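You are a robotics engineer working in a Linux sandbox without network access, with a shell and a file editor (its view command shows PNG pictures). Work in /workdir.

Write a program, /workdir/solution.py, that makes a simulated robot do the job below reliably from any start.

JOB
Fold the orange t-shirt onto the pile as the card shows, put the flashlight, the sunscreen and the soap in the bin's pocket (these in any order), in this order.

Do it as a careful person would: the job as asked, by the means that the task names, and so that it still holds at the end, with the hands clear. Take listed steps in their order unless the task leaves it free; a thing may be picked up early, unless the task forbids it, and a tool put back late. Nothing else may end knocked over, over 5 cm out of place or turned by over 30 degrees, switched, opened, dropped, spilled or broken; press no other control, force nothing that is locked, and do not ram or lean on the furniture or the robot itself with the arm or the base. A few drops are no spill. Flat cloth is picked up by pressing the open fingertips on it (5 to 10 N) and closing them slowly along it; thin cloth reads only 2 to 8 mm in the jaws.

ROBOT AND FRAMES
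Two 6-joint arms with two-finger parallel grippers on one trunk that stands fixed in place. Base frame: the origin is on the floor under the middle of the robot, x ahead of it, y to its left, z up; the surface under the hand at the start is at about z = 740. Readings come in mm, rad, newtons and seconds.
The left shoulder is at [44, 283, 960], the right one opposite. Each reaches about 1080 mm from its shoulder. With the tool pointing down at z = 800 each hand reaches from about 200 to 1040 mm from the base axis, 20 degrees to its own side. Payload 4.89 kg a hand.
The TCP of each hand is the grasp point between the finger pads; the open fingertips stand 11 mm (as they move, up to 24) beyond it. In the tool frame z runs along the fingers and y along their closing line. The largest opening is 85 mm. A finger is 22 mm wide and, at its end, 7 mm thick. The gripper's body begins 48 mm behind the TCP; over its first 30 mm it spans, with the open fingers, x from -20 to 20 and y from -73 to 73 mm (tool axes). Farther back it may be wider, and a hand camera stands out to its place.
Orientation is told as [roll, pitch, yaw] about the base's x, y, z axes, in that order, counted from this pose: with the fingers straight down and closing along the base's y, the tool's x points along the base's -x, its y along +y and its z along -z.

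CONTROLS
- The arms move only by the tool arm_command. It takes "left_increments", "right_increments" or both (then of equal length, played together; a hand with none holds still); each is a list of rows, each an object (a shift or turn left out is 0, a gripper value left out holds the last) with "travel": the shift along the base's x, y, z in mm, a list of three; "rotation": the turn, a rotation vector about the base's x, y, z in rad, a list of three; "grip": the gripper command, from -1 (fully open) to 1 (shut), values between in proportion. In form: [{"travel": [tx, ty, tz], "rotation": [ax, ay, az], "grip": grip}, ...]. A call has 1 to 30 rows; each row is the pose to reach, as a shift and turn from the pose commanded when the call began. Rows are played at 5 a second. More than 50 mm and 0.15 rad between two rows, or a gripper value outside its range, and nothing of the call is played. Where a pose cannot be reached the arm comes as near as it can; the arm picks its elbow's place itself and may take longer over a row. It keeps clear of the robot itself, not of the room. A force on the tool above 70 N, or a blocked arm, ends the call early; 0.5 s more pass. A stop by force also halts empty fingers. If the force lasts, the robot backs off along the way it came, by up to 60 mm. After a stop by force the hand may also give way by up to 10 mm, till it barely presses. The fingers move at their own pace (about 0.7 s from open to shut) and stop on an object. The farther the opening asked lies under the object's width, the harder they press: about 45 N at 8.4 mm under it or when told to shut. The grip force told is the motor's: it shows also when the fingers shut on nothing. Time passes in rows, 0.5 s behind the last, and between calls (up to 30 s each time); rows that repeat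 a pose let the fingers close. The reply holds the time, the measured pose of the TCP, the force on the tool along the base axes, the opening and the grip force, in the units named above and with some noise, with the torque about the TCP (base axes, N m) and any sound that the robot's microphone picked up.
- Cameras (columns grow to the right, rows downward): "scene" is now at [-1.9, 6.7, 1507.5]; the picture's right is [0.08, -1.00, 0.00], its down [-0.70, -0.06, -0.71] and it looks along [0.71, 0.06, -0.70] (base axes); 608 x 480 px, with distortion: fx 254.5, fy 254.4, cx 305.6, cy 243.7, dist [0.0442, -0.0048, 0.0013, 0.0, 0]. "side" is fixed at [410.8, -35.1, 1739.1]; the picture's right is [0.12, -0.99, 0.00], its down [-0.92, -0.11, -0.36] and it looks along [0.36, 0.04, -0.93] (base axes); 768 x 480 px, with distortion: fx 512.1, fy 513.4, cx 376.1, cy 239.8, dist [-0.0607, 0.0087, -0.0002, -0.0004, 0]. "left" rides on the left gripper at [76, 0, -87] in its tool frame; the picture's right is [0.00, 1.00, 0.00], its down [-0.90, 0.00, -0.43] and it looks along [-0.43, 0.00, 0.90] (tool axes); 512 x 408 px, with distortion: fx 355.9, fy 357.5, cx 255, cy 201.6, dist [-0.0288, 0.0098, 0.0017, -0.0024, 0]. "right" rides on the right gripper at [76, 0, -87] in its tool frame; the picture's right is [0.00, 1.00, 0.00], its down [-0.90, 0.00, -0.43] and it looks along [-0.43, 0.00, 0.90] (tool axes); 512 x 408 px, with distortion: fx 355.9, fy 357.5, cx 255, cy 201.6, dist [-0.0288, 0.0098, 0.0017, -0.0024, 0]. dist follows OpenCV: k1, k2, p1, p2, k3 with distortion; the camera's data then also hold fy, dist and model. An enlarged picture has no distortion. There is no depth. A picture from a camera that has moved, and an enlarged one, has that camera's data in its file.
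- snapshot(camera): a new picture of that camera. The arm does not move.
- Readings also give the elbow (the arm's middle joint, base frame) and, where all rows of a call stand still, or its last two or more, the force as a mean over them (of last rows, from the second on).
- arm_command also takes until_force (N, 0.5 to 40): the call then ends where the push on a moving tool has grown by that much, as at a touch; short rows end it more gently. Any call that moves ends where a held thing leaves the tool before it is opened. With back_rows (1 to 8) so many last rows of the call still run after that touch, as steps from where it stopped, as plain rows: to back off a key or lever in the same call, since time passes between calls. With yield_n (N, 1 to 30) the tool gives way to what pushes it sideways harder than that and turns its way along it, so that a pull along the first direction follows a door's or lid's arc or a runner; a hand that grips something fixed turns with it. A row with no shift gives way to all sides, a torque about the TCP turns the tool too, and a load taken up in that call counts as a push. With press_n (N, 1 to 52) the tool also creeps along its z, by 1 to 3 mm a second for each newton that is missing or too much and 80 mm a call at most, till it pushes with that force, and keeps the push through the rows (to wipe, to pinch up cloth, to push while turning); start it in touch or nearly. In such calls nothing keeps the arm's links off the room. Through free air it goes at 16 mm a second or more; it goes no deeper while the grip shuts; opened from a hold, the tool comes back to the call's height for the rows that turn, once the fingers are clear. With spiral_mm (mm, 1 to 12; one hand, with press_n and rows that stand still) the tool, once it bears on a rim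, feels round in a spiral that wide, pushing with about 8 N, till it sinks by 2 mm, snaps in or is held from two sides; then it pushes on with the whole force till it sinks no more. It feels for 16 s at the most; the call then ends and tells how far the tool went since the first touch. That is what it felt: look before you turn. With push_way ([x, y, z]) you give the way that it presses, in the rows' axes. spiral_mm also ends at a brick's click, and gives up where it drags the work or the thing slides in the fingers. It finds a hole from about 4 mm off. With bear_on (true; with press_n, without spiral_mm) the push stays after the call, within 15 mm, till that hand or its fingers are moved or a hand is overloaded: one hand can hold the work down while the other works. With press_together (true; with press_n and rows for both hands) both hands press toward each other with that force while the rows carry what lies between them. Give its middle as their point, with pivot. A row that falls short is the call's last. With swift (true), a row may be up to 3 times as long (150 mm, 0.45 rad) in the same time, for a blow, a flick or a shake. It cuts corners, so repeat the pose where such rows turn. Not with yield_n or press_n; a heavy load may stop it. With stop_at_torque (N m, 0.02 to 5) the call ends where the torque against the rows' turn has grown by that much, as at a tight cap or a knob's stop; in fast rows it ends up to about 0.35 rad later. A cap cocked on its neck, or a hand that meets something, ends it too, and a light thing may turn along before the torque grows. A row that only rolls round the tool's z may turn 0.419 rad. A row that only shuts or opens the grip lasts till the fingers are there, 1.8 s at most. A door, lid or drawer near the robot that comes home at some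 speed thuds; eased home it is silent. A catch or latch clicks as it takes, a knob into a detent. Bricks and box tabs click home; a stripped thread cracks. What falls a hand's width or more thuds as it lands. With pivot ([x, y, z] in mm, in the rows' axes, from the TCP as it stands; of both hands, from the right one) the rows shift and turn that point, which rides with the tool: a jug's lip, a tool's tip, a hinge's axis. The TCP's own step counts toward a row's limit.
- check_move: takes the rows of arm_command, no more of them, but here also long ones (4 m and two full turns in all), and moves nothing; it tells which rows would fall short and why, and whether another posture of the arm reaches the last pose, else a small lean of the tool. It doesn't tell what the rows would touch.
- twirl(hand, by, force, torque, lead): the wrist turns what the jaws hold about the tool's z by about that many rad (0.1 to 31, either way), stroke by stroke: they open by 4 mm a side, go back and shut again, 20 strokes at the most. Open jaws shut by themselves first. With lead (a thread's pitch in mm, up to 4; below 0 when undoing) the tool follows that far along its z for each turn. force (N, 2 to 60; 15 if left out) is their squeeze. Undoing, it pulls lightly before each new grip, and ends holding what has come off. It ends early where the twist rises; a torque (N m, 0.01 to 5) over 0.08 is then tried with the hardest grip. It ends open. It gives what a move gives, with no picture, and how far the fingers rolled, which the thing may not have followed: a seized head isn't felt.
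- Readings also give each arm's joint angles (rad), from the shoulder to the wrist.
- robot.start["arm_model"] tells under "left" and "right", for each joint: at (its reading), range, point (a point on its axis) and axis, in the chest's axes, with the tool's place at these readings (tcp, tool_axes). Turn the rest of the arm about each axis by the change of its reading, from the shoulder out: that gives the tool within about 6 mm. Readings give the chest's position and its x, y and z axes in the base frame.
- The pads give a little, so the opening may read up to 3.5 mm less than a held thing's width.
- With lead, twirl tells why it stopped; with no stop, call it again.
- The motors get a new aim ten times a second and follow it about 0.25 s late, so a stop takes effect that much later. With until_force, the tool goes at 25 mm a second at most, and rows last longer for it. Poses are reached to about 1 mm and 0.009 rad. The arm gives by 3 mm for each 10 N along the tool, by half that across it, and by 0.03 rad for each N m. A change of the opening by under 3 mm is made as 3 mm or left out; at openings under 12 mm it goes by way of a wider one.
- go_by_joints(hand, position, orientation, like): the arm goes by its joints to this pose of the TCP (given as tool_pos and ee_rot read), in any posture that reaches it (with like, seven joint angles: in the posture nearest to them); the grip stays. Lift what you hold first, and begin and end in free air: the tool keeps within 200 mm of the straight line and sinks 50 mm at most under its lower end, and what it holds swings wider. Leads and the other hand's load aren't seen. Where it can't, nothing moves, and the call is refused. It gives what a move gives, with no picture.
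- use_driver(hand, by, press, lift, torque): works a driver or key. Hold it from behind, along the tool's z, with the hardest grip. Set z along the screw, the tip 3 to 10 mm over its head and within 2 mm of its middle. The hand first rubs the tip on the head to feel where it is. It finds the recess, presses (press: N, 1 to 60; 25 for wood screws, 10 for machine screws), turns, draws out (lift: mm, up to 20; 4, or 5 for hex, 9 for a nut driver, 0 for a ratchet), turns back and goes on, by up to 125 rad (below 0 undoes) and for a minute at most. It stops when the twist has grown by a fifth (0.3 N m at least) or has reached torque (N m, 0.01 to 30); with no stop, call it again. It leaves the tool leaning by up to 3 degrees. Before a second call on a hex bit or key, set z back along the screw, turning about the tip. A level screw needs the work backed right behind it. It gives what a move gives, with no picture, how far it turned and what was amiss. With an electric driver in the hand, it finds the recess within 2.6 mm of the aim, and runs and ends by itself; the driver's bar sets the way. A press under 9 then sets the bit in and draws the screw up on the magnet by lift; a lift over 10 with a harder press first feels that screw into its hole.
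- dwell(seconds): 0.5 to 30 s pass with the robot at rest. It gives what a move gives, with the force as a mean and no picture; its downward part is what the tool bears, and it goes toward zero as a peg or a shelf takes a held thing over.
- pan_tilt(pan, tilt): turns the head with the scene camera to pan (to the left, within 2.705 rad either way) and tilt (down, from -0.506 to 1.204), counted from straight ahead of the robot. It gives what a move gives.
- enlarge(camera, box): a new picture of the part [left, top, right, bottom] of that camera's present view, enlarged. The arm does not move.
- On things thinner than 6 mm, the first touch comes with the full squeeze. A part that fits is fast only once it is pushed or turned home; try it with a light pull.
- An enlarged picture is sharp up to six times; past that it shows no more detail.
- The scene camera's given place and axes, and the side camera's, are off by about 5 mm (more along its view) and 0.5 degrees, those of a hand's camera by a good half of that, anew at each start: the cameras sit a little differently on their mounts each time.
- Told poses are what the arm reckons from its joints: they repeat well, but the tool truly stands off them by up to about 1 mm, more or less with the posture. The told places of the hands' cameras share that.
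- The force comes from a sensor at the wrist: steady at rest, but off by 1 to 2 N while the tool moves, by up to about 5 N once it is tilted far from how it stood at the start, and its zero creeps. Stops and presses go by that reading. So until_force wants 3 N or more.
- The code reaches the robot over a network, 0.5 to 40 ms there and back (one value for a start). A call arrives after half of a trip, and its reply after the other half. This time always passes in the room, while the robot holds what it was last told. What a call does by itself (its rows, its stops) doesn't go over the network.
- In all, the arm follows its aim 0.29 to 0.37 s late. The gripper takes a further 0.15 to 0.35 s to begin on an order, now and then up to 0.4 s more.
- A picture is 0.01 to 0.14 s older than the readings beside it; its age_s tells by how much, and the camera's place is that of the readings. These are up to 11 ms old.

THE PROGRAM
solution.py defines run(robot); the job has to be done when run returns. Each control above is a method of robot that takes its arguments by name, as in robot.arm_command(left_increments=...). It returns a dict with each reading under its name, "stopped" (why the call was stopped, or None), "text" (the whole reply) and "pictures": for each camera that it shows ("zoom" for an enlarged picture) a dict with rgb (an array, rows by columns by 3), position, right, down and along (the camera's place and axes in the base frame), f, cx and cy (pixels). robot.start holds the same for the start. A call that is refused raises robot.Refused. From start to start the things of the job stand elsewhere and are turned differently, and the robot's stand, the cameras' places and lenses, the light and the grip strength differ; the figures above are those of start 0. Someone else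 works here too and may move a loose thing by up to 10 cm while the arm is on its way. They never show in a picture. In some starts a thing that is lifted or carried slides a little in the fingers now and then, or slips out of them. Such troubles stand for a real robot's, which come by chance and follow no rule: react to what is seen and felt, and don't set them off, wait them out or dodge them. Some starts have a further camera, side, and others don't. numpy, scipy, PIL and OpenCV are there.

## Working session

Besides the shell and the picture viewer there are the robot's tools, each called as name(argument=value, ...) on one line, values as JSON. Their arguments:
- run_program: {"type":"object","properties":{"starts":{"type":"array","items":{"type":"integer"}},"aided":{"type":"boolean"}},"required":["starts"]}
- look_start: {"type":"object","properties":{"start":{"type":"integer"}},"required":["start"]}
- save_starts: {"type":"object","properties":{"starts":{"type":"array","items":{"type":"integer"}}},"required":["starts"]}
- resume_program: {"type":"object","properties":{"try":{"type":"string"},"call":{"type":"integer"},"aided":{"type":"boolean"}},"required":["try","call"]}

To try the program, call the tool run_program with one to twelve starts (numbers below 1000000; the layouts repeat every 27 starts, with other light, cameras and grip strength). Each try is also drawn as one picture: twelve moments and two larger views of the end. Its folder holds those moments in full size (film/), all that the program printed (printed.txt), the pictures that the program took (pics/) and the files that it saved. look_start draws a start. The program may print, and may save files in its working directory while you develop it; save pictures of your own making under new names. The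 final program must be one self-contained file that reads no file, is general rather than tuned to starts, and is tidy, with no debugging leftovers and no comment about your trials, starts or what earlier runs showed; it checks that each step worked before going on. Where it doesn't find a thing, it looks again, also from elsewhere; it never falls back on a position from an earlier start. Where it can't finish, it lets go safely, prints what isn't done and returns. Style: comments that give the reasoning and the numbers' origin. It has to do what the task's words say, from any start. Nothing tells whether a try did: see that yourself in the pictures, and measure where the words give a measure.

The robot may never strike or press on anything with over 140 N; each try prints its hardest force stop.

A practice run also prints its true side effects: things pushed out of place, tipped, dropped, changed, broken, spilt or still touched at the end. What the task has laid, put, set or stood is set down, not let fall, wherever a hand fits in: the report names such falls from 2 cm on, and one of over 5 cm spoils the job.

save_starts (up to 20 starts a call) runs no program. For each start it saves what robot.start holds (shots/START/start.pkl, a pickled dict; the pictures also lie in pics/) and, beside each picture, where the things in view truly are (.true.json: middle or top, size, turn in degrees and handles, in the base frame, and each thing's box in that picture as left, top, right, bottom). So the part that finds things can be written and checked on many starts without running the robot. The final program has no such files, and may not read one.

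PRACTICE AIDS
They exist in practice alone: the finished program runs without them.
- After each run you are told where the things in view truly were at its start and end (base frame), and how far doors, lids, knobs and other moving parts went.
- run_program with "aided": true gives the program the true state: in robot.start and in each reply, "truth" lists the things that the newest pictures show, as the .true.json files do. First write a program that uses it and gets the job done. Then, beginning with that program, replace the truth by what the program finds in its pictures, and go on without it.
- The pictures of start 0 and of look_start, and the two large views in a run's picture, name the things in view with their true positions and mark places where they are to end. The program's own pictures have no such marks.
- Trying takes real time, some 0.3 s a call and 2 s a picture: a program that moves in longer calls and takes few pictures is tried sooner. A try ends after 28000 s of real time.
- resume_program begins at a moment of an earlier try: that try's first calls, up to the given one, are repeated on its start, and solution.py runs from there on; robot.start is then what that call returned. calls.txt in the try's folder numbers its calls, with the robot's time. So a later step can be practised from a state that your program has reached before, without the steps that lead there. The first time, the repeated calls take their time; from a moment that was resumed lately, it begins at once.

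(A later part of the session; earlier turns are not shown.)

```bash
cd /workdir/dev; cat p1_base.py p2_vision.py
```

```text
import itertools

import numpy as np
import cv2
from scipy import ndimage, optimize
from scipy.spatial.transform import Rotation

HANDS = ("left", "right")
OTHER = {"left": "right", "right": "left"}
SIDE = {"left": 1.0, "right": -1.0}


class Trouble(Exception):
    """A step did not work out; the caller may try it anew."""


def vec(*v):
    return np.array(v, float)


def unit(v):
    v = np.asarray(v, float)
    return v / max(np.linalg.norm(v), 1e-9)


def heading(a):
    return vec(np.cos(a), np.sin(a))


def angle(v):
    return float(np.arctan2(v[1], v[0]))


def perp(v):
    return vec(-v[1], v[0])


def wrap(a, period=2 * np.pi):
    return (a + period / 2) % period - period / 2


def dist(a, b):
    return float(np.linalg.norm(np.asarray(a, float) - b))


def turn2(a):
    return np.array([[np.cos(a), -np.sin(a)], [np.sin(a), np.cos(a)]])


def turn3(a):
    return Rotation.from_rotvec([0, 0, a]).as_matrix()


# ----------------------------------------------------------------------------------------------
# Arms. All places are in the table's frame: x from its front edge inward, y to the left, z up
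# from its top.
# ----------------------------------------------------------------------------------------------

TOOL_DOWN = np.diag([-1.0, 1.0, -1.0])
TIP = 24.0                        # the shut fingertips stand this far beyond the TCP
FAST, BRISK = 600.0, 400.0        # mm/s for an empty hand, and for one that carries the shirt
CAMERA = vec(76, 0, -87)          # the hand camera, in the tool's frame


def tip_length(opening):
    """The fingertips swing on 57 mm links: 24 mm beyond the TCP when shut, 11 mm when open."""
    return TIP - 57.0 + np.sqrt(57.0 ** 2 - (opening / 2 - 6.0) ** 2)


class Pose:
    """Where the shut fingertips are, the yaw of the hand, and its lean: a level vector towards
    where the fingers point, as long as their angle from the vertical. At yaw 0 the jaws close
    along y and the camera is on the -x side."""

    def __init__(self, at, yaw=0.0, lean=(0.0, 0.0)):
        self.at, self.yaw, self.lean = np.array(at, float), float(yaw), np.array(lean, float)

    @property
    def axes(self):
        return Rotation.from_rotvec([self.lean[1], -self.lean[0], 0]).as_matrix() @ turn3(self.yaw) @ TOOL_DOWN

    @property
    def tcp(self):
        return self.at - TIP * self.axes[:, 2]

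    def moved(self, dx=0.0, dy=0.0, dz=0.0):
        return Pose(self.at + (dx, dy, dz), self.yaw, self.lean)

    def to(self, xy=None, z=None):
        return Pose([*(self.at[:2] if xy is None else xy[:2]), self.at[2] if z is None else z], self.yaw, self.lean)

    def towards(self, other, s):
        return Pose(self.at + s * (other.at - self.at), self.yaw + s * (other.yaw - self.yaw),
                    self.lean + s * (other.lean - self.lean))

    @staticmethod
    def of(tcp, axes, near_yaw):
        z = axes[:, 2]
        lean = unit(z[:2]) * np.arccos(np.clip(-z[2], -1, 1))
        upright = Rotation.from_rotvec([-lean[1], lean[0], 0]).as_matrix() @ axes @ TOOL_DOWN
        return Pose(tcp + TIP * z, near_yaw + wrap(angle(upright[:, 0]) - near_yaw), lean)


class Arms:
    """Moves the hands along lists of poses and knows what they can reach."""

    # From robot.start["arm_model"]: upper arm plus forearm 817 mm, the wrist 134 mm to the inner
    # side and 100 mm on, the TCP 242 mm from the wrist, the last joint within 3.05 rad.
    UPPER, FOREARM, OFFSET, WRIST, TOOL, ROLL = 425.0, 392.0, 134.0, 100.0, 242.0, 2.9
    STRETCH = 803.0

    def __init__(self, robot):
        self.robot = robot
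        self.reply = robot.start
        self.origin, self.yaw = vec(0, 0, 740), 0.0
        self.wall = np.inf
        self.aim = {}
        self.set_frame(self.origin, 0.0)

    def set_frame(self, origin, yaw):
        self.origin, self.yaw, self.turn = np.array(origin, float), yaw, turn3(yaw)
        chest = np.array(self.robot.start["chest position"])
        self.foot = {h: self.from_base(chest + self.robot.start["arm_model"][h]["point"][0]) for h in HANDS}
        for hand in HANDS:
            self.aim[hand] = self.measured(hand)

    def from_base(self, p):
        return self.turn.T @ (np.asarray(p, float) - self.origin)

    def to_base(self, p):
        return self.turn @ np.asarray(p, float) + self.origin

    def measured(self, hand):
        axes = self.turn.T @ Rotation.from_euler("xyz", self.reply[hand + "_ee_rot"]).as_matrix() @ TOOL_DOWN
        tcp = self.from_base(self.reply[hand + "_tool_pos"])
        return Pose.of(tcp, axes, self.arm_plane(hand, tcp - self.TOOL * axes[:, 2]))

    def force(self, hand):
        return self.turn.T @ np.array(self.reply[hand + "_force"])

    def opening(self, hand):
        return self.reply[hand + "_grip_width"]

    def arm_plane(self, hand, wrist):
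        """The heading of the upright plane in which the arm bends."""
        x, y = np.moveaxis(wrist[..., :2] - self.foot[hand][:2], -1, 0)
        return np.arctan2(y, x) + SIDE[hand] * np.arcsin(np.minimum(1.0, self.OFFSET / np.hypot(x, y)))

    def reaches(self, hand, at, yaw, lean):
        """Whether the arm reaches these poses, with its forearm clear of the wall on the left.
        The arguments may be arrays of poses."""
        lean = np.asarray(lean, float)
        tilt = np.linalg.norm(lean, axis=-1, keepdims=True)
        along = np.concatenate([lean * np.sinc(tilt / np.pi), -np.cos(tilt)], -1)
        wrist = at - (self.TOOL + TIP) * along
        plane = self.arm_plane(hand, wrist)
        across = np.stack([-np.sin(plane), np.cos(plane), 0 * plane], -1)
        link = np.cross(along, across)
        square = np.linalg.norm(link, axis=-1)      # near 0 the wrist's first and last axes line up
        end = wrist - self.WRIST * link / square[..., None] + SIDE[hand] * self.OFFSET * across
        span = np.linalg.norm(end - self.foot[hand], axis=-1)
        housing = 85.0                              # radius of the wrist's housings, with 20 mm to spare
        return ((span > 230) & (span < self.STRETCH) & (np.abs(yaw - plane) < self.ROLL) & (square > 0.45)
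                & (np.maximum(end[..., 1], wrist[..., 1]) + housing < self.wall))

    def balls(self, hand, pose):
        """The arm as a chain of balls: their middles and radii, with the room that the robot's own
        check leaves between its arms."""
        along, foot = pose.axes[:, 2], self.foot[hand]
        wrist = pose.tcp - self.TOOL * along
        across = vec(*perp(heading(self.arm_plane(hand, wrist))), 0)
        inner = -SIDE[hand] * self.OFFSET * across
        bend = wrist - self.WRIST * unit(np.cross(along, across))
        end = bend - inner
        span = dist(end, foot)
        part = (self.UPPER ** 2 - self.FOREARM ** 2 + span ** 2) / (2 * span)
        elbow = foot + part * unit(end - foot) + np.sqrt(max(self.UPPER ** 2 - part ** 2, 0)) * np.cross(unit(end - foot), across)
        links = ((foot + inner, elbow + inner, 85), (elbow + inner, elbow, 85), (elbow, end, 68), (end, bend, 62),
                 (bend, wrist, 62), (wrist, pose.tcp - 60 * along, 60), (pose.tcp - 60 * along, pose.at, 30),
                 (pose.tcp - 87 * along, pose.tcp + pose.axes @ CAMERA, 40))
        return (np.concatenate([np.linspace(a, b, 9) for a, b, _ in links]), np.repeat([r for _, _, r in links], 9))

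    def room(self, hand, pose, other=None):
        """The gap between this arm and the other one, which stands where it is unless told."""
        (a, ra), (b, rb) = self.balls(hand, pose), self.balls(OTHER[hand], other or self.aim[OTHER[hand]])
        return (np.linalg.norm(a[:, None] - b, axis=-1) - ra[:, None] - rb).min()

    def leaning(self, hand, at, yaw, most=1.2, least=0.0):
        """The pose at this place that leans least, or None if there is none."""
        at = np.asarray(at, float)
        out = angle(at - self.foot[hand]) + vec(0, 0.4, -0.4, 0.8, -0.8, 1.2, -1.2)
        leans = (np.arange(least, most + 0.01, 0.04)[:, None, None] * heading(out).T).reshape(-1, 2)
        good = self.reaches(hand, at, yaw, leans)
        return Pose(at, yaw, leans[np.argmax(good)]) if good.any() else None

    def nearest(self, hand, at, yaw, most=1.2, least=0.0):
        """As leaning, but a place out of reach is drawn in towards the arm."""
        at = np.array(at, float)
        for _ in range(40):
            pose = self.leaning(hand, at, yaw, most, least)
            if pose:
                return pose
            at[:2] += 12 * unit(self.foot[hand][:2] - at[:2])
        raise Trouble("the %s arm cannot reach %s" % (hand, at.round()))

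    def poses(self, places, yaws, leans, level=False):
        """Poses at these places and yaws, for one hand or both, that the arms reach without meeting,
        leaning as nearly as they can as asked; None if there are none. With level, a hand adds
        lean only about the line between its fingertips."""
        grid = np.arange(-1.4, 1.41, 0.1)
        free = np.stack(np.meshgrid(grid, grid), -1).reshape(-1, 2)
        options = []
        for hand, place in places.items():
            tried = leans[hand] + (np.arange(-0.85, 0.86, 0.05)[:, None] * heading(yaws[hand]) if level else free)
            tried = tried[(np.linalg.norm(tried, axis=1) < (0.9 if level else 1.45))
                          & self.reaches(hand, place, yaws[hand], tried)]
            cost = np.sum((tried - leans[hand]) ** 2, axis=1)
            options.append([(cost[k], Pose(place, yaws[hand], tried[k])) for k in np.argsort(cost)[:40]])
        for choice in sorted(itertools.product(*options), key=lambda choice: sum(cost for cost, _ in choice))[:400]:
            poses = {hand: pose for hand, (_, pose) in zip(places, choice)}
            # Hands that come down on the table need room on the way there too.
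            if len(poses) == 1 or all(self.room("left", poses["left"].moved(dz=a), poses["right"].moved(dz=b)) > 8
                                      for a, b in ((0, 0), (70, 0), (0, 70))[:3 if level else 1]):
                return poses
        return None

    def call(self, name, **args):
        reply = getattr(self.robot, name)(**args)
        if "left_tool_pos" in reply:
            self.reply = reply
        return reply

    def play(self, rows, **options):
        """rows: hand -> list of (pose, opening or None), one for each fifth of a second."""
        for first in range(0, len(next(iter(rows.values()))), 30):
            args = {}
            for hand, steps in rows.items():
                start, out = self.aim[hand], []
                for pose, opening in steps[first:first + 30]:
                    row = {"travel": (self.turn @ (pose.tcp - start.tcp)).tolist(),
                           "rotation": (self.turn @ Rotation.from_matrix(pose.axes @ start.axes.T).as_rotvec()).tolist()}
                    if opening is not None:
                        row["grip"] = float(np.clip(1 - opening / 42.5, -1, 1))
                    out.append(row)
                args[hand + "_increments"] = out
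            stopped = self.call("arm_command", **args, **options)["stopped"]
            # Rows count from the commanded pose, which is not told: carry it along, and take the
            # reading instead after a stop, a shortfall, or for a hand at rest and free.
            for hand in HANDS:
                now = self.measured(hand)
                if hand in rows:
                    self.aim[hand] = rows[hand][first:first + 30][-1][0]
                    if stopped or dist(now.at, self.aim[hand].at) > 25:
                        self.aim[hand] = now
                elif np.linalg.norm(self.force(hand)) < 2:
                    self.aim[hand] = now
            if stopped:
                return stopped
        return None

    def rows(self, paths, speed):
        """The rows for these paths, and whether they have to be swift."""
        last = {h: self.aim[h] for h in paths}
        rows = {h: [] for h in paths}
        swift = False
        for k in range(max(len(p) for p in paths.values())):
            goal, count = {}, 1
            for hand, path in paths.items():
                point = path[min(k, len(path) - 1)]
                pose, opening, pace = (*point, speed)[:3] if isinstance(point, tuple) else (point, None, speed)
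                goal[hand] = pose, opening
                spin = np.hypot(pose.yaw - last[hand].yaw, dist(pose.lean, last[hand].lean))
                # A plain row may go 50 mm and 0.15 rad, a swift one three times that.
                count = max(count, int(np.ceil((dist(pose.at, last[hand].at) + 12 * spin) / (pace / 5))),
                            int(np.ceil(spin / (0.13 if pace <= 225 else min(0.4, pace / 1500)))))
                swift = swift or pace > 225
            for hand, (pose, opening) in goal.items():
                rows[hand] += [(last[hand].towards(pose, (i + 1) / count), opening) for i in range(count)]
                last[hand] = pose
        return rows, swift

    def move(self, paths, speed=225.0, **options):
        """paths: hand -> waypoints, each a pose or (pose, opening[, speed]); the waypoints of two
        hands are passed together. Speeds are in mm/s. Returns why it was stopped, if it was."""
        rows, swift = self.rows(paths, speed)
        return self.play(rows, **options, **({"swift": True} if swift else {}))

    def travel(self, paths):
        """Moves empty hands fast: together, or one after the other where the arms would meet."""
        def gap(stages):
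            now, least = dict(self.aim), 0.0
            for stage in stages:
                for row in zip(*self.rows(stage, FAST)[0].values()):
                    now.update((hand, pose) for hand, (pose, _) in zip(stage, row))
                    least = min(least, self.room("left", now["left"], now["right"]))
            return least

        plans = [[paths]] + [[{h: paths[h]} for h in order if h in paths] for order in (HANDS, HANDS[::-1])]
        for stage in max(plans, key=gap):
            stopped = self.move(stage, FAST)
            if stopped:
                raise Trouble("a move was stopped: %s" % stopped)

    def go(self, hand, *path, **options):
        return self.move({hand: path}, **options)

    def picture(self, camera, box=None):
        if box is None:
            shot = self.call("snapshot", camera=camera)["pictures"][camera]
        else:
            shot = self.call("enlarge", camera=camera, box=[int(v) for v in box])["pictures"]["zoom"]
        return View(shot, self)


class View:
    """A picture and its camera, in the table's frame."""

    def __init__(self, shot, arms):
        self.rgb = np.ascontiguousarray(shot["rgb"])
        self.position = arms.from_base(shot["position"])
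        self.axes = np.array([arms.turn.T @ np.asarray(shot[k], float) for k in ("right", "down", "along")])
        self.lens = np.array([[shot["f"], 0, shot["cx"]], [0, shot.get("fy") or shot["f"], shot["cy"]], [0, 0, 1]])
        self.dist = np.zeros(5) if shot.get("dist") is None else np.asarray(shot["dist"], float)

    def project(self, points):
        x, y, z = np.moveaxis((np.asarray(points, float) - self.position) @ self.axes.T, -1, 0)
        x, y = x / np.maximum(z, 1), y / np.maximum(z, 1)
        k1, k2, p1, p2, k3 = self.dist
        r2 = np.minimum(x * x + y * y, 3.0)
        gain = 1 + r2 * (k1 + r2 * (k2 + r2 * k3))
        x, y = x * gain + 2 * p1 * x * y + p2 * (r2 + 2 * x * x), y * gain + p1 * (r2 + 2 * y * y) + 2 * p2 * x * y
        return np.stack([x, y], -1) * self.lens[[0, 1], [0, 1]] + self.lens[:2, 2]

    def rays(self, pixels):
        flat = cv2.undistortPoints(np.asarray(pixels, float).reshape(-1, 1, 2), self.lens, self.dist)[:, 0]
        return np.column_stack([flat, np.ones(len(flat))]) @ self.axes

    def on_plane(self, pixels, z):
        rays = self.rays(pixels)
        return (self.position + rays * ((z - self.position[2]) / np.minimum(rays[:, 2:], -1e-3)))[:, :2]


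class Plan:
    """A view redrawn as seen from straight above, for things at height z. Rows run along x and
    columns along y."""

    def __init__(self, view, low, high, z=0.0, step=2.0):
        self.low, self.step = np.array(low, float), step
        x, y = np.meshgrid(np.arange(low[0], high[0], step), np.arange(low[1], high[1], step), indexing="ij")
        self.xy = np.stack([x, y], -1)
        self.pixels = view.project(np.stack([x, y, np.full_like(x, z)], -1)).astype(np.float32)
        self.rgb = self.sample(view.rgb)
        self.seen = self.sample(np.full(view.rgb.shape[:2], 255, np.uint8)) == 255

    def sample(self, image):
        return cv2.remap(image, self.pixels[..., 0], self.pixels[..., 1], cv2.INTER_LINEAR)

    def at(self, image, points, order=1):
        index = (np.asarray(points, float) - self.low) / self.step
        return ndimage.map_coordinates(image.astype(np.float32), np.moveaxis(index, -1, 0), order=order, mode="nearest")

    def outline(self, mask):
        """The outline of the mask's largest part, anticlockwise seen from above."""
        found = cv2.findContours(mask.astype(np.uint8), cv2.RETR_EXTERNAL, cv2.CHAIN_APPROX_NONE)[0]
        points = max(found, key=cv2.contourArea)[:, 0, ::-1] * self.step + self.low
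        return points if cv2.contourArea(points.astype(np.float32), True) > 0 else points[::-1]


# ----------------------------------------------------------------------------------------------
# Seeing
# ----------------------------------------------------------------------------------------------

TABLE_TINT = vec(0.08, -0.19)     # log(red / green) and log(blue / green) of the table top
TABLE_WIDTH = 1235.0              # its left edge stands at a wall
BIN = vec(400.0, 265.0)           # length and width at the rim
PILE = vec(229.0, 189.0)          # length and width of the folded shirts in it
RIM, PILE_TOP = 36.0, 46.0


class Tints:
    """Colours as log ratios to green. They hardly change with shade, and the camera's cast is
    taken out by way of the table, which then reads 0, 0."""

    def __init__(self, rgb, blur=0.8):
        light = np.log(cv2.GaussianBlur(rgb.astype(np.float32), (0, 0), blur) + 4)
        self.light = light[..., 1]
        red, blue = light[..., 0] - self.light, light[..., 2] - self.light
        top = (np.hypot(red - TABLE_TINT[0], blue - TABLE_TINT[1]) < 0.12) & (self.light > 4.4)
        cast = (np.median(red[top]), np.median(blue[top])) if top.sum() > 200 else TABLE_TINT
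        self.red, self.blue = red - cast[0], blue - cast[1]
        self.table_light = np.median(self.light[top]) if top.sum() > 200 else 5.1

    # Thresholds lie about half way between the table and the thing: the shirt reads (0.48, -0.36),
    # the pile (-0.35, -0.19) and the bin (-0.53, 0.50).
    @property
    def orange(self):
        return (self.red > 0.24) & (self.blue < 0.02) & (self.red - self.blue > 0.36)

    @property
    def green(self):
        return (self.red < -0.18) & (self.blue < 0.1)

    @property
    def bin_blue(self):
        return (self.red < -0.25) & (self.blue > 0.25)


def opened(mask, size=3):
    return cv2.morphologyEx(mask.astype(np.uint8), cv2.MORPH_OPEN, np.ones((size, size), np.uint8)) > 0


def closed(mask, size):
    disc = cv2.getStructuringElement(cv2.MORPH_ELLIPSE, (size, size))
    return cv2.morphologyEx(mask.astype(np.uint8), cv2.MORPH_CLOSE, disc) > 0


def largest(mask):
    labels, count = ndimage.label(mask)
    return labels == 1 + np.argmax(np.bincount(labels.ravel())[1:]) if count else mask


class Box:
    """A rectangle: its middle, the heading of its length, and its length and width."""

    def __init__(self, middle, yaw, size):
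        self.middle, self.yaw, self.size = np.array(middle, float), float(yaw), np.array(size, float)

    @staticmethod
    def around(points, near_yaw=0.0):
        middle, size, degrees = cv2.minAreaRect(np.asarray(points, np.float32))
        yaw = near_yaw + wrap(np.radians(degrees) - near_yaw, np.pi / 2)
        return Box(middle, yaw, size if abs(np.cos(yaw - np.radians(degrees))) > 0.5 else size[::-1])

    def local(self, points):
        return (np.asarray(points, float)[..., :2] - self.middle) @ turn2(self.yaw)

    def place(self, points):
        return self.middle + np.asarray(points, float) @ turn2(self.yaw).T

    @property
    def corners(self):
        return self.place(np.array([[-1, -1], [1, -1], [1, 1], [-1, 1]]) * self.size / 2)

    def clearance(self, points):
        """How far the points lie outside; negative inside."""
        over = np.abs(self.local(points)) - self.size / 2
        return np.linalg.norm(np.maximum(over, 0), axis=-1) + np.minimum(over.max(-1), 0)


def find_pile(view, low, high):
    """The outline of the green pile, or None."""
    plan = Plan(view, low, high, PILE_TOP)
    mask = largest(opened(plan.sample(Tints(view.rgb).green.astype(np.float32)) > 0.5, 5))
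    return plan.outline(mask) if mask.sum() * plan.step ** 2 > 15000 else None


def find_bin(view, pile_middle):
    """The rim of the bin that the pile lies in, or None unless it is seen whole."""
    plan = Plan(view, pile_middle - 330, pile_middle + 330, RIM)
    tints = Tints(view.rgb)
    mask = largest(opened(plan.sample((tints.bin_blue | tints.green).astype(np.float32)) > 0.5))
    if not mask.any():
        return None
    box = Box.around(plan.outline(mask))
    return Box(box.middle, box.yaw, BIN) if np.all(np.abs(box.size - BIN) < 25) else None


def find_edge(view, point, yaws, gaps, span):
    """A table edge: the line with a heading out of yaws, a distance out of gaps short of the point,
    where the dark floor gives way to the bright top most clearly. span is the part of the line that
    is looked at. Returns the heading across the edge, the distance and the mean step in brightness."""
    plan = Plan(view, point - 900, point + 900, 0.0, 3.0)
    tints = Tints(view.rgb)
    light = plan.sample(tints.light)
    top = plan.sample((np.hypot(tints.red, tints.blue) < 0.12).astype(np.float32))
    along = np.arange(span[0], span[1], 10.0)
    best = (0.0, 0.0, 0.0)
    for yaw in yaws:
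        line = point - gaps[:, None, None] * heading(yaw) + along[:, None] * perp(heading(yaw))
        inner, outer = line + 6 * heading(yaw), line - 6 * heading(yaw)
        step = np.clip(plan.at(light, inner) - plan.at(light, outer), 0, 0.9) * plan.at(top, inner)
        score = (step * plan.at(plan.seen, outer, 0)).mean(1)
        if score.max() > best[2]:
            best = (yaw, gaps[np.argmax(score)], score.max())
    return best


# The shirt lying flat, measured in a picture of it: along from the middle of its hem, and across.
# The sleeves, which reach 245 mm from its middle, are left out because they lie as they fall.
LENGTH, NECK, HALF_BODY, ARMPIT = 441.0, 428.0, 152.0, 257.0
HEM_LINE = [(0, 0), (0, HALF_BODY), (ARMPIT - 30, HALF_BODY)]
TOP_LINE = [(NECK, 0), (LENGTH, 49), (410, 100)]
SEAMS = np.concatenate([np.linspace(a, b, int(dist(a, b) / 12) + 2) * (1, side) for line in (HEM_LINE, TOP_LINE)
                        for a, b in zip(line, line[1:]) for side in (1, -1)])


class Cloth:
    """The orange shirt as one view shows it, taken to lie at height z."""

    def __init__(self, view, z=3.0):
        self.plan = Plan(view, (-160, -460), (600, 720), z)
        orange = largest(closed(opened(self.plan.sample(Tints(view.rgb).orange.astype(np.float32)) > 0.5), 5))
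        self.mask = ndimage.binary_fill_holes(orange)
        self.area = self.mask.sum() * self.plan.step ** 2
        if self.area < 4000:
            raise Trouble("the shirt is not in view")
        # The print on the chest leaves holes of some 3000 mm2 in the orange.
        self.print_shows = (self.mask & ~orange).sum() * self.plan.step ** 2 > 900
        self.points = self.plan.xy[self.mask]
        self.outline = self.plan.outline(self.mask)
        self.whole = bool(self.plan.seen[ndimage.binary_dilation(self.mask, iterations=2)].all())

    def tip(self, score, reach=35.0):
        """The point of the outline that scores best, and the direction from it into the cloth."""
        ring = np.roll(self.outline, -int(np.argmax(score)), 0)
        far = np.linalg.norm(ring - ring[0], axis=1) > reach
        ahead, behind = ring[np.argmax(far)] - ring[0], ring[::-1][np.argmax(far[::-1])] - ring[0]
        return ring[0], heading(angle(ahead) + (angle(behind) - angle(ahead)) % (2 * np.pi) / 2)

    def edge(self, frame, way, at, band=8.0):
        """How far the cloth reaches in a direction (one of the frame's axes, either way), at this
        place on the frame's other axis."""
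        local = frame.local(self.outline)
        near = np.abs(local[:, int(way[0] != 0)] - at) < band
        return (local[near] @ way).max() if near.any() else -np.inf

    def body(self, yaws):
        """Fits the flat shirt's outline, starting from each of these headings. Returns its frame,
        from the hem's middle towards the collar, and how far each point of SEAMS lies inside."""
        depth = self.plan.step * (ndimage.distance_transform_edt(self.mask) - ndimage.distance_transform_edt(~self.mask))

        def misfit(p):
            return self.plan.at(depth, Box(p[:2], p[2] / 200, (0, 0)).place(SEAMS))

        fits = [optimize.least_squares(misfit, [*(self.points.mean(0) - 230 * heading(yaw)), 200 * yaw], loss="cauchy",
                                       f_scale=8, jac=lambda p: np.column_stack(
                                           [(misfit(p + step) - misfit(p - step)) / 4 for step in 2 * np.eye(3)]))
                for yaw in yaws]
        best = min(fits, key=lambda fit: fit.cost).x
        return Box(best[:2], wrap(best[2] / 200), (0, 0)), misfit(best)
```

```bash
cd /workdir/dev; cat p3_work.py hooks.py
```

```text
# ----------------------------------------------------------------------------------------------
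# The work place and the moves that handle cloth
# ----------------------------------------------------------------------------------------------


class Work:
    def __init__(self, robot):
        self.arms = Arms(robot)
        self.bin = self.pile = None
        self.bulk = {}        # for a hand that holds cloth: the way it leaves the fingers, counted from the yaw

    def survey(self):
        """Finds the table, the bin and the pile, and sets the table's frame."""
        arms = self.arms
        view = View(arms.robot.start["pictures"]["scene"], arms)
        pile = Box.around(find_pile(view, (-200, -1200), (1300, 1200))).middle
        yaw, gap, _ = find_edge(view, pile, angle(pile) + np.radians(np.arange(-40, 40, 1.0)),
                                np.arange(220, 450, 3.0), (-250, 450))
        _, right, _ = find_edge(view, pile, [yaw + np.pi / 2], np.arange(250, 600, 3.0), (-250, 250))
        # The head sees the lower edge of the table's front, which seems 22 mm nearer.
        gap -= 22
        arms.set_frame(arms.to_base([*(pile - gap * heading(yaw) + 160 * perp(heading(yaw))), 0]), yaw)
        arms.wall = TABLE_WIDTH - right - 160
        arms.move({h: [arms.aim[h].to(z=max(arms.aim[h].at[2], 330)), pose] for h, pose in
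                   (("left", self.view_pose("left", (230, 330))), ("right", self.view_pose("right", (250, -230), 520)))},
                  FAST)
        views = {h: arms.picture(h) for h in HANDS}
        pile = Box.around(find_pile(views["right"], (0, -450), (600, 150))).middle
        box = find_bin(views["right"], pile)
        yaw, gap, _ = find_edge(views["left"], vec(200, 250), np.radians(np.arange(-2, 2.1, 0.25)),
                                np.arange(160, 240, 1.5), (-250, 250))
        origin = vec(200, 250) - gap * heading(yaw)
        origin += perp(heading(yaw)) * np.max((box.corners - origin) @ perp(heading(yaw)))
        self.bin = Box((box.middle - origin) @ turn2(yaw), box.yaw - yaw, BIN)
        self.pile = Box(self.bin.place((53, 0)), self.bin.yaw, PILE)
        arms.wall -= origin[1]
        arms.set_frame(arms.to_base([*origin, 0]), arms.yaw + yaw)

    def view_pose(self, hand, target, height=620.0, yaw=0.0):
        """A pose from which the hand's camera has the target amid the part of its picture that the
        fingers leave free: that lies 0.34 rad ahead of the tool's axis."""
        for tilt in np.arange(0.06, 0.9, 0.06):
            for way in (0, 0.3, -0.3, 0.6, -0.6, 0.9, -0.9):
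                pose = Pose((0, 0, 0), yaw + way, tilt * heading(yaw + way))
                camera = vec(*(target - height * np.tan(tilt + 0.34) * heading(pose.yaw)), height)
                pose.at = camera - pose.axes @ (CAMERA - (0, 0, TIP))
                if self.arms.reaches(hand, pose.at, pose.yaw, pose.lean):
                    return pose
        raise Trouble("the %s camera cannot see %s" % (hand, target))

    def rise(self, hand, z=130.0):
        """The waypoint that takes a low hand straight up, clear of everything on the table."""
        now = self.arms.aim[hand]
        return self.arms.nearest(hand, now.to(z=max(z, now.at[2])).at, now.yaw, 1.45, np.linalg.norm(now.lean))

    def rest_pose(self, hand):
        """High up in front of its own shoulder, out of the other arm's way."""
        foot, across = self.arms.foot[hand], unit(self.arms.foot[hand] - self.arms.foot[OTHER[hand]])[:2]
        ahead = -SIDE[hand] * perp(across)
        return self.arms.nearest(hand, (*(foot[:2] + 520 * ahead), 400), angle(ahead))

    def travel(self, paths):
        """Moves empty hands. One that has no path and holds nothing goes to rest meanwhile."""
        for hand in HANDS:
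            if hand not in paths and hand not in self.bulk and dist(self.arms.aim[hand].at, self.rest_pose(hand).at) > 20:
                paths[hand] = [self.rise(hand), self.rest_pose(hand)]
        self.arms.travel(paths)

    def look(self, target, height=620.0, hand="left", yaw=0.0):
        """A view of the target by this hand's camera, with its fingers open."""
        pose = self.view_pose(hand, vec(*target), height, yaw)
        self.travel({hand: [(self.rise(hand), 85.0), pose, pose]})
        return self.arms.picture(hand)

    def clear_of_bin(self, pose, opening):
        """Whether the fingers and the camera stay off the bin's rim."""
        fingers = [(x, s * (opening / 2 + wide), TIP - back) for x in (-12, 12) for s in (-1, 1)
                   for wide, back in ((8, 0), (22, 40))]
        camera = [(x, y, z) for x in (55, 105) for y in (-25, 25) for z in (-110, -65)]
        points = pose.tcp + np.array(fingers + camera) @ pose.axes.T
        return not np.any((self.bin.clearance(points) < 6) & (points[:, 2] < RIM + 14)) and points[8:, 2].min() > 12

    def pinch_pose(self, hand, place, yaw, opening, slack=0.6, height=0.0):
        """The pose that sets both fingertips on the table round this place, with a yaw near the one
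        asked or its reverse, or None. The hand leans only about the line between its fingertips,
        so that both touch."""
        arms = self.arms
        if place[0] < 6:
            return None
        turn, flip, tilt = (a.ravel() for a in np.meshgrid(
            np.linspace(-slack, slack, 13), np.arange(-2, 3) * np.pi, np.arange(-0.8, 0.81, 0.05)))
        yaws = yaw + turn + flip
        way = heading(yaws).T
        # A leaning finger touches with its rear corner, 11 mm from its middle.
        at = np.column_stack([place + way * np.clip(40 * tilt, -8, 8)[:, None], height + 11 * np.abs(np.sin(tilt))])
        lean = way * tilt[:, None]
        good = arms.reaches(hand, at, yaws, lean) & arms.reaches(hand, at + (0, 0, 70), yaws, lean)
        cost = 1.5 * np.abs(tilt) + np.abs(turn) + 0.1 * np.abs(yaws - angle(place - arms.foot[hand][:2]))
        for k in [k for k in np.argsort(cost) if good[k]][:150]:
            pose = Pose(at[k], yaws[k], lean[k])
            if self.clear_of_bin(pose, opening) and (OTHER[hand] not in self.bulk
                                                     or min(arms.room(hand, pose.moved(dz=dz)) for dz in (0, 70)) > 0):
                return pose
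        return None

    def touch(self, hand, pose, deeper):
        """Goes down from over this pose till the fingers bear on something. Returns the pose that
        presses a little deeper: the arm gives 0.3 mm for each newton."""
        if not self.arms.go(hand, pose.moved(dz=-10), until_force=4):
            raise Trouble("the fingers met nothing")
        return self.arms.aim[hand].moved(dz=-deeper)

    def pinch(self, poses, opening, inward, above=12.0, deeper=1.3):
        """Presses the open fingertips of each hand on the cloth, with about 6 N, and shuts them
        along it. inward is the way from there into the cloth."""
        arms = self.arms
        self.travel({h: [(self.rise(h, 70), opening), (pose.moved(dz=70), opening), (pose.moved(dz=above), opening, 200)]
                     for h, pose in poses.items()})
        pressed = {h: self.touch(h, pose, deeper) for h, pose in poses.items()}
        # The fingers grow longer as they shut, and the hand rises with them.
        arms.play({h: [(pose.moved(dz=0.8 * (TIP - tip_length(opening))), 0.0)] for h, pose in pressed.items()})
        for hand, pose in poses.items():
            self.bulk[hand] = angle(inward) - pose.yaw
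        self.check_hold()

    def pinch_tip(self, hand, tip, inward, above=12.0):
        place = tip + 17 * inward
        pose = self.pinch_pose(hand, place, angle(inward), 40.0, 1.2, PILE_TOP * (self.pile.clearance(place) < -10))
        if pose is None:
            raise Trouble("the %s hand cannot get at the shirt" % hand)
        self.pinch({hand: pose}, 40.0, inward, above)

    def check_hold(self):
        # Cloth reads 1.7 mm or more in the jaws, and empty jaws 0.
        for hand in self.bulk:
            if self.arms.opening(hand) < 0.8:
                raise Trouble("the %s hand has no hold of the shirt" % hand)

    def carry(self, waypoints, speed):
        """Moves the hands that hold the cloth. Each waypoint gives a pose for each of them."""
        stopped = self.arms.move({h: [point[h] for point in waypoints] for h in waypoints[0]}, speed)
        if stopped:
            raise Trouble("the move was stopped: %s" % stopped)
        self.check_hold()

    def let_go(self, hands, away=(0.0, 0.0)):
        """Opens just enough to free the cloth, and fully once the fingers have drawn off it."""
        arms = self.arms
        arms.move({h: [(arms.aim[h], 26.0), (arms.aim[h].moved(*away, 20), 26.0), (arms.aim[h].moved(*away, 45), 50.0)]
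                   for h in hands})
        for hand in hands:
            self.bulk.pop(hand, None)

    def yaw_for(self, hand, way):
        """The yaw at which the held cloth leaves the fingers towards this heading."""
        plane = angle(self.arms.aim[hand].at - self.arms.foot[hand])
        return plane + np.clip(wrap(way - self.bulk[hand] - plane), -2.5, 2.5)

    def edge_pair(self, middle, line, span, lean=(0.0, 0.0), level=False):
        """Poses of both hands on an edge of the cloth that runs, from the right hand to the left,
        along the heading line. The jaws shut across the edge, and the cameras are on the outside."""
        places = {h: vec(*middle) + (*(SIDE[h] * span / 2 * heading(line)), 0) for h in HANDS}
        return self.arms.poses(places, {"right": line, "left": line - np.pi}, dict.fromkeys(HANDS, vec(*lean)), level)

    def slide(self, start, goal, facing, turn=0.0, height=0.0):
        """Presses the open fingertips on the cloth at start, side by side across the heading facing,
        and slides it to goal while turning it. Cloth holds on the pads and on itself better than on
        what it lies on, so it follows as one piece."""
        arms = self.arms
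        part = np.linspace(0, 1, 7)
        places = start + part[:, None] * (goal - start)
        for tilt in sorted(np.arange(-0.8, 0.81, 0.1), key=abs):
            z = height + 11 * abs(np.sin(tilt)) - (TIP - tip_length(85.0)) * np.cos(tilt)
            for hand in HANDS:
                for yaw in sorted(facing + np.pi * np.arange(-2, 3), key=lambda yaw: abs(yaw + turn / 2)):
                    path = [Pose((*p, z), y, tilt * heading(y)) for p, y in zip(places, yaw + part * turn)]
                    ends = [path[0].moved(dz=80), path[-1].moved(dz=40)]
                    if all(arms.reaches(hand, p.at, p.yaw, p.lean) for p in path + ends):
                        return self.press_along(hand, path)
        raise Trouble("no hand can slide the shirt there")

    def press_along(self, hand, path):
        arms = self.arms
        self.travel({hand: [(self.rise(hand), 85.0), path[0].moved(dz=80), (path[0].moved(dz=22), 85.0, 200)]})
        dz = self.touch(hand, path[0], 2.2).at[2] - path[0].at[2]
        path = [pose.moved(dz=dz) for pose in path]
        arms.go(hand, *path, path[-1], path[-1].moved(dz=40), speed=130)


import time as _time, os as _os, re as _re, json as _json
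np.set_printoptions(precision=1,suppress=True,linewidth=200)
_T0=_time.time(); _N=[0]; _TRUTH={}; _ARMS=[]
def log(*a):
    with open("log.txt","a") as f: print(*a,file=f)
def variant():
    m=_re.search(r'start(\d+)',_os.getcwd()); return int(m.group(1)) if m else 0
_call=Arms.call
def _logged(self,name,**args):
    rep=_call(self,name,**args); _N[0]+=1; _ARMS[:]=[self]
    tr=rep.get('truth') or []
    for t in tr: _TRUTH[t['name']]=t
    import sys
    f=sys._getframe(1); who=[]
    while f and f.f_code.co_name not in('run','<module>'):
        if f.f_code.co_name not in('play','move','go','call'): who.append(f.f_code.co_name)
        f=f.f_back
    s=f"[{_N[0]}] {name[:4]} {'<'.join(who[:3])} real={_time.time()-_T0:.0f} t={self.reply['t']:.1f}"
    for h in HANDS:
        if h+'_increments' in args:
            m=self.measured(h); s+=f" {h[0].upper()}{m.at.round()} y{m.yaw:.1f} l{np.linalg.norm(m.lean):.2f} F{self.force(h)} w{self.opening(h)}"
    if rep['stopped']: s+=' STOP '+('touch' if 'as much as was asked' in rep['stopped'] else rep['stopped'][:150])
    if 'fall' in rep['text'] or 'short' in rep['text'] or 'sound' in rep['text']: s+=' TEXT '+' | '.join(l.replace('hand out of reach, approached as far as the arm can','') for l in rep['text'].split('\n') if 'fall' in l or 'short' in l or 'sound' in l)[:200]
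    log(s)
    if rep.get('pictures'):
        meta={'n':_N[0],'t':self.reply['t'],'who':who,'cam':list(rep['pictures'])[0],'origin':self.origin.tolist(),'yaw':float(self.yaw),'wall':float(self.wall),'truth':tr,
              'hands':{h:self.measured(h).at.tolist() for h in HANDS},'open':{h:self.opening(h) for h in HANDS}}
        with open('meta.jsonl','a') as f: f.write(_json.dumps(meta)+'\n')
        if any(t['name']=='orange t-shirt' for t in tr): log('   TRUTH',keys().round().tolist(),_TRUTH['orange t-shirt']['lies_open'],_TRUTH['orange t-shirt']['top_z']-740)
    return rep
Arms.call=_logged
def keys():
    t=_TRUTH['orange t-shirt']; return np.array([_ARMS[0].from_base(p) for p in t['own_corners']+[t['neck']]])


def head(w,at):
    A=w.arms; rel=A.to_base(at)-(0,0,1510)
    A.call('pan_tilt',pan=angle(rel),tilt=float(np.arctan2(-rel[2],np.hypot(*rel[:2]))))
def zoom(w):
    return w.arms.picture('scene',(304-130,240-120,304+130,240+120))
def run(robot):
    import traceback
    try: main(robot)
    except Exception: log(traceback.format_exc()[-700:])
def resumed(robot,run,bulk={}):
    "a Work set up as in an earlier try"
    import pickle
    s=int(_re.search(r'start(\d+)',run).group(1))
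    st=pickle.load(open(f'/workdir/shots/{s%27}/start.pkl','rb'))
    for k in ('arm_model','chest position'):
        if k not in robot.start: robot.start[k]=st[k]
    if 'left_tool_pos' not in robot.start: robot.start.update(robot.dwell(seconds=0.5))
    m=_json.loads(open(f'/workdir/runs/{run}/meta.jsonl').readlines()[-1])
    b=_re.search(r'bin \[ *(\S+) +(\S+) *\] (\S+)',open(f'/workdir/runs/{run}/log.txt').read())
    w=Folding(robot); w.arms.set_frame(m['origin'],m['yaw']); w.arms.wall=m['wall']
    w.bin=Box([float(b.group(1)),float(b.group(2))],float(b.group(3)),BIN); w.bulk=dict(bulk); w.pile=Box(w.bin.place((53,0)),w.bin.yaw,PILE)
    log('frame',w.arms.origin,'bin',w.bin.middle,w.bin.yaw,'resumed',run,[w.arms.aim[h].yaw for h in HANDS])
    return w

def _wrap(cls,name,after):
    f=getattr(cls,name)
    def g(*a,**k):
        r=f(*a,**k); after(r,*a,**k); return r
    setattr(cls,name,staticmethod(g) if isinstance(cls.__dict__.get(name),staticmethod) else g)
_wrap(Cloth,'body',lambda r,c,y:log('  body',r[0].middle,round(r[0].yaw,2),'fit15 %.2f fit30 %.2f kept %.2f'%(np.mean(abs(r[1])<15),np.mean(abs(r[1])<30),np.mean(abs(r[1][abs(SEAMS[:,1])<91])<15)),'print',c.print_shows,'area',c.area))
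_wrap(Cloth,'tip',lambda r,c,s:log('  tip',r[0],r[1],'to keys',np.linalg.norm(keys()[:,:2]-r[0],axis=1).round() if _TRUTH else ''))
_wrap(Box,'around',lambda r,*a:log('  box',r.middle,round(r.yaw,3),r.size))
_wrap(Folding,'collar_end',lambda r,v,f:log('  collar',np.array(r),f.place(r)))
_wrap(Work,'survey',lambda r,w:log('frame',w.arms.origin,w.arms.yaw,'wall',w.arms.wall,'bin',w.bin.middle,w.bin.yaw))
```

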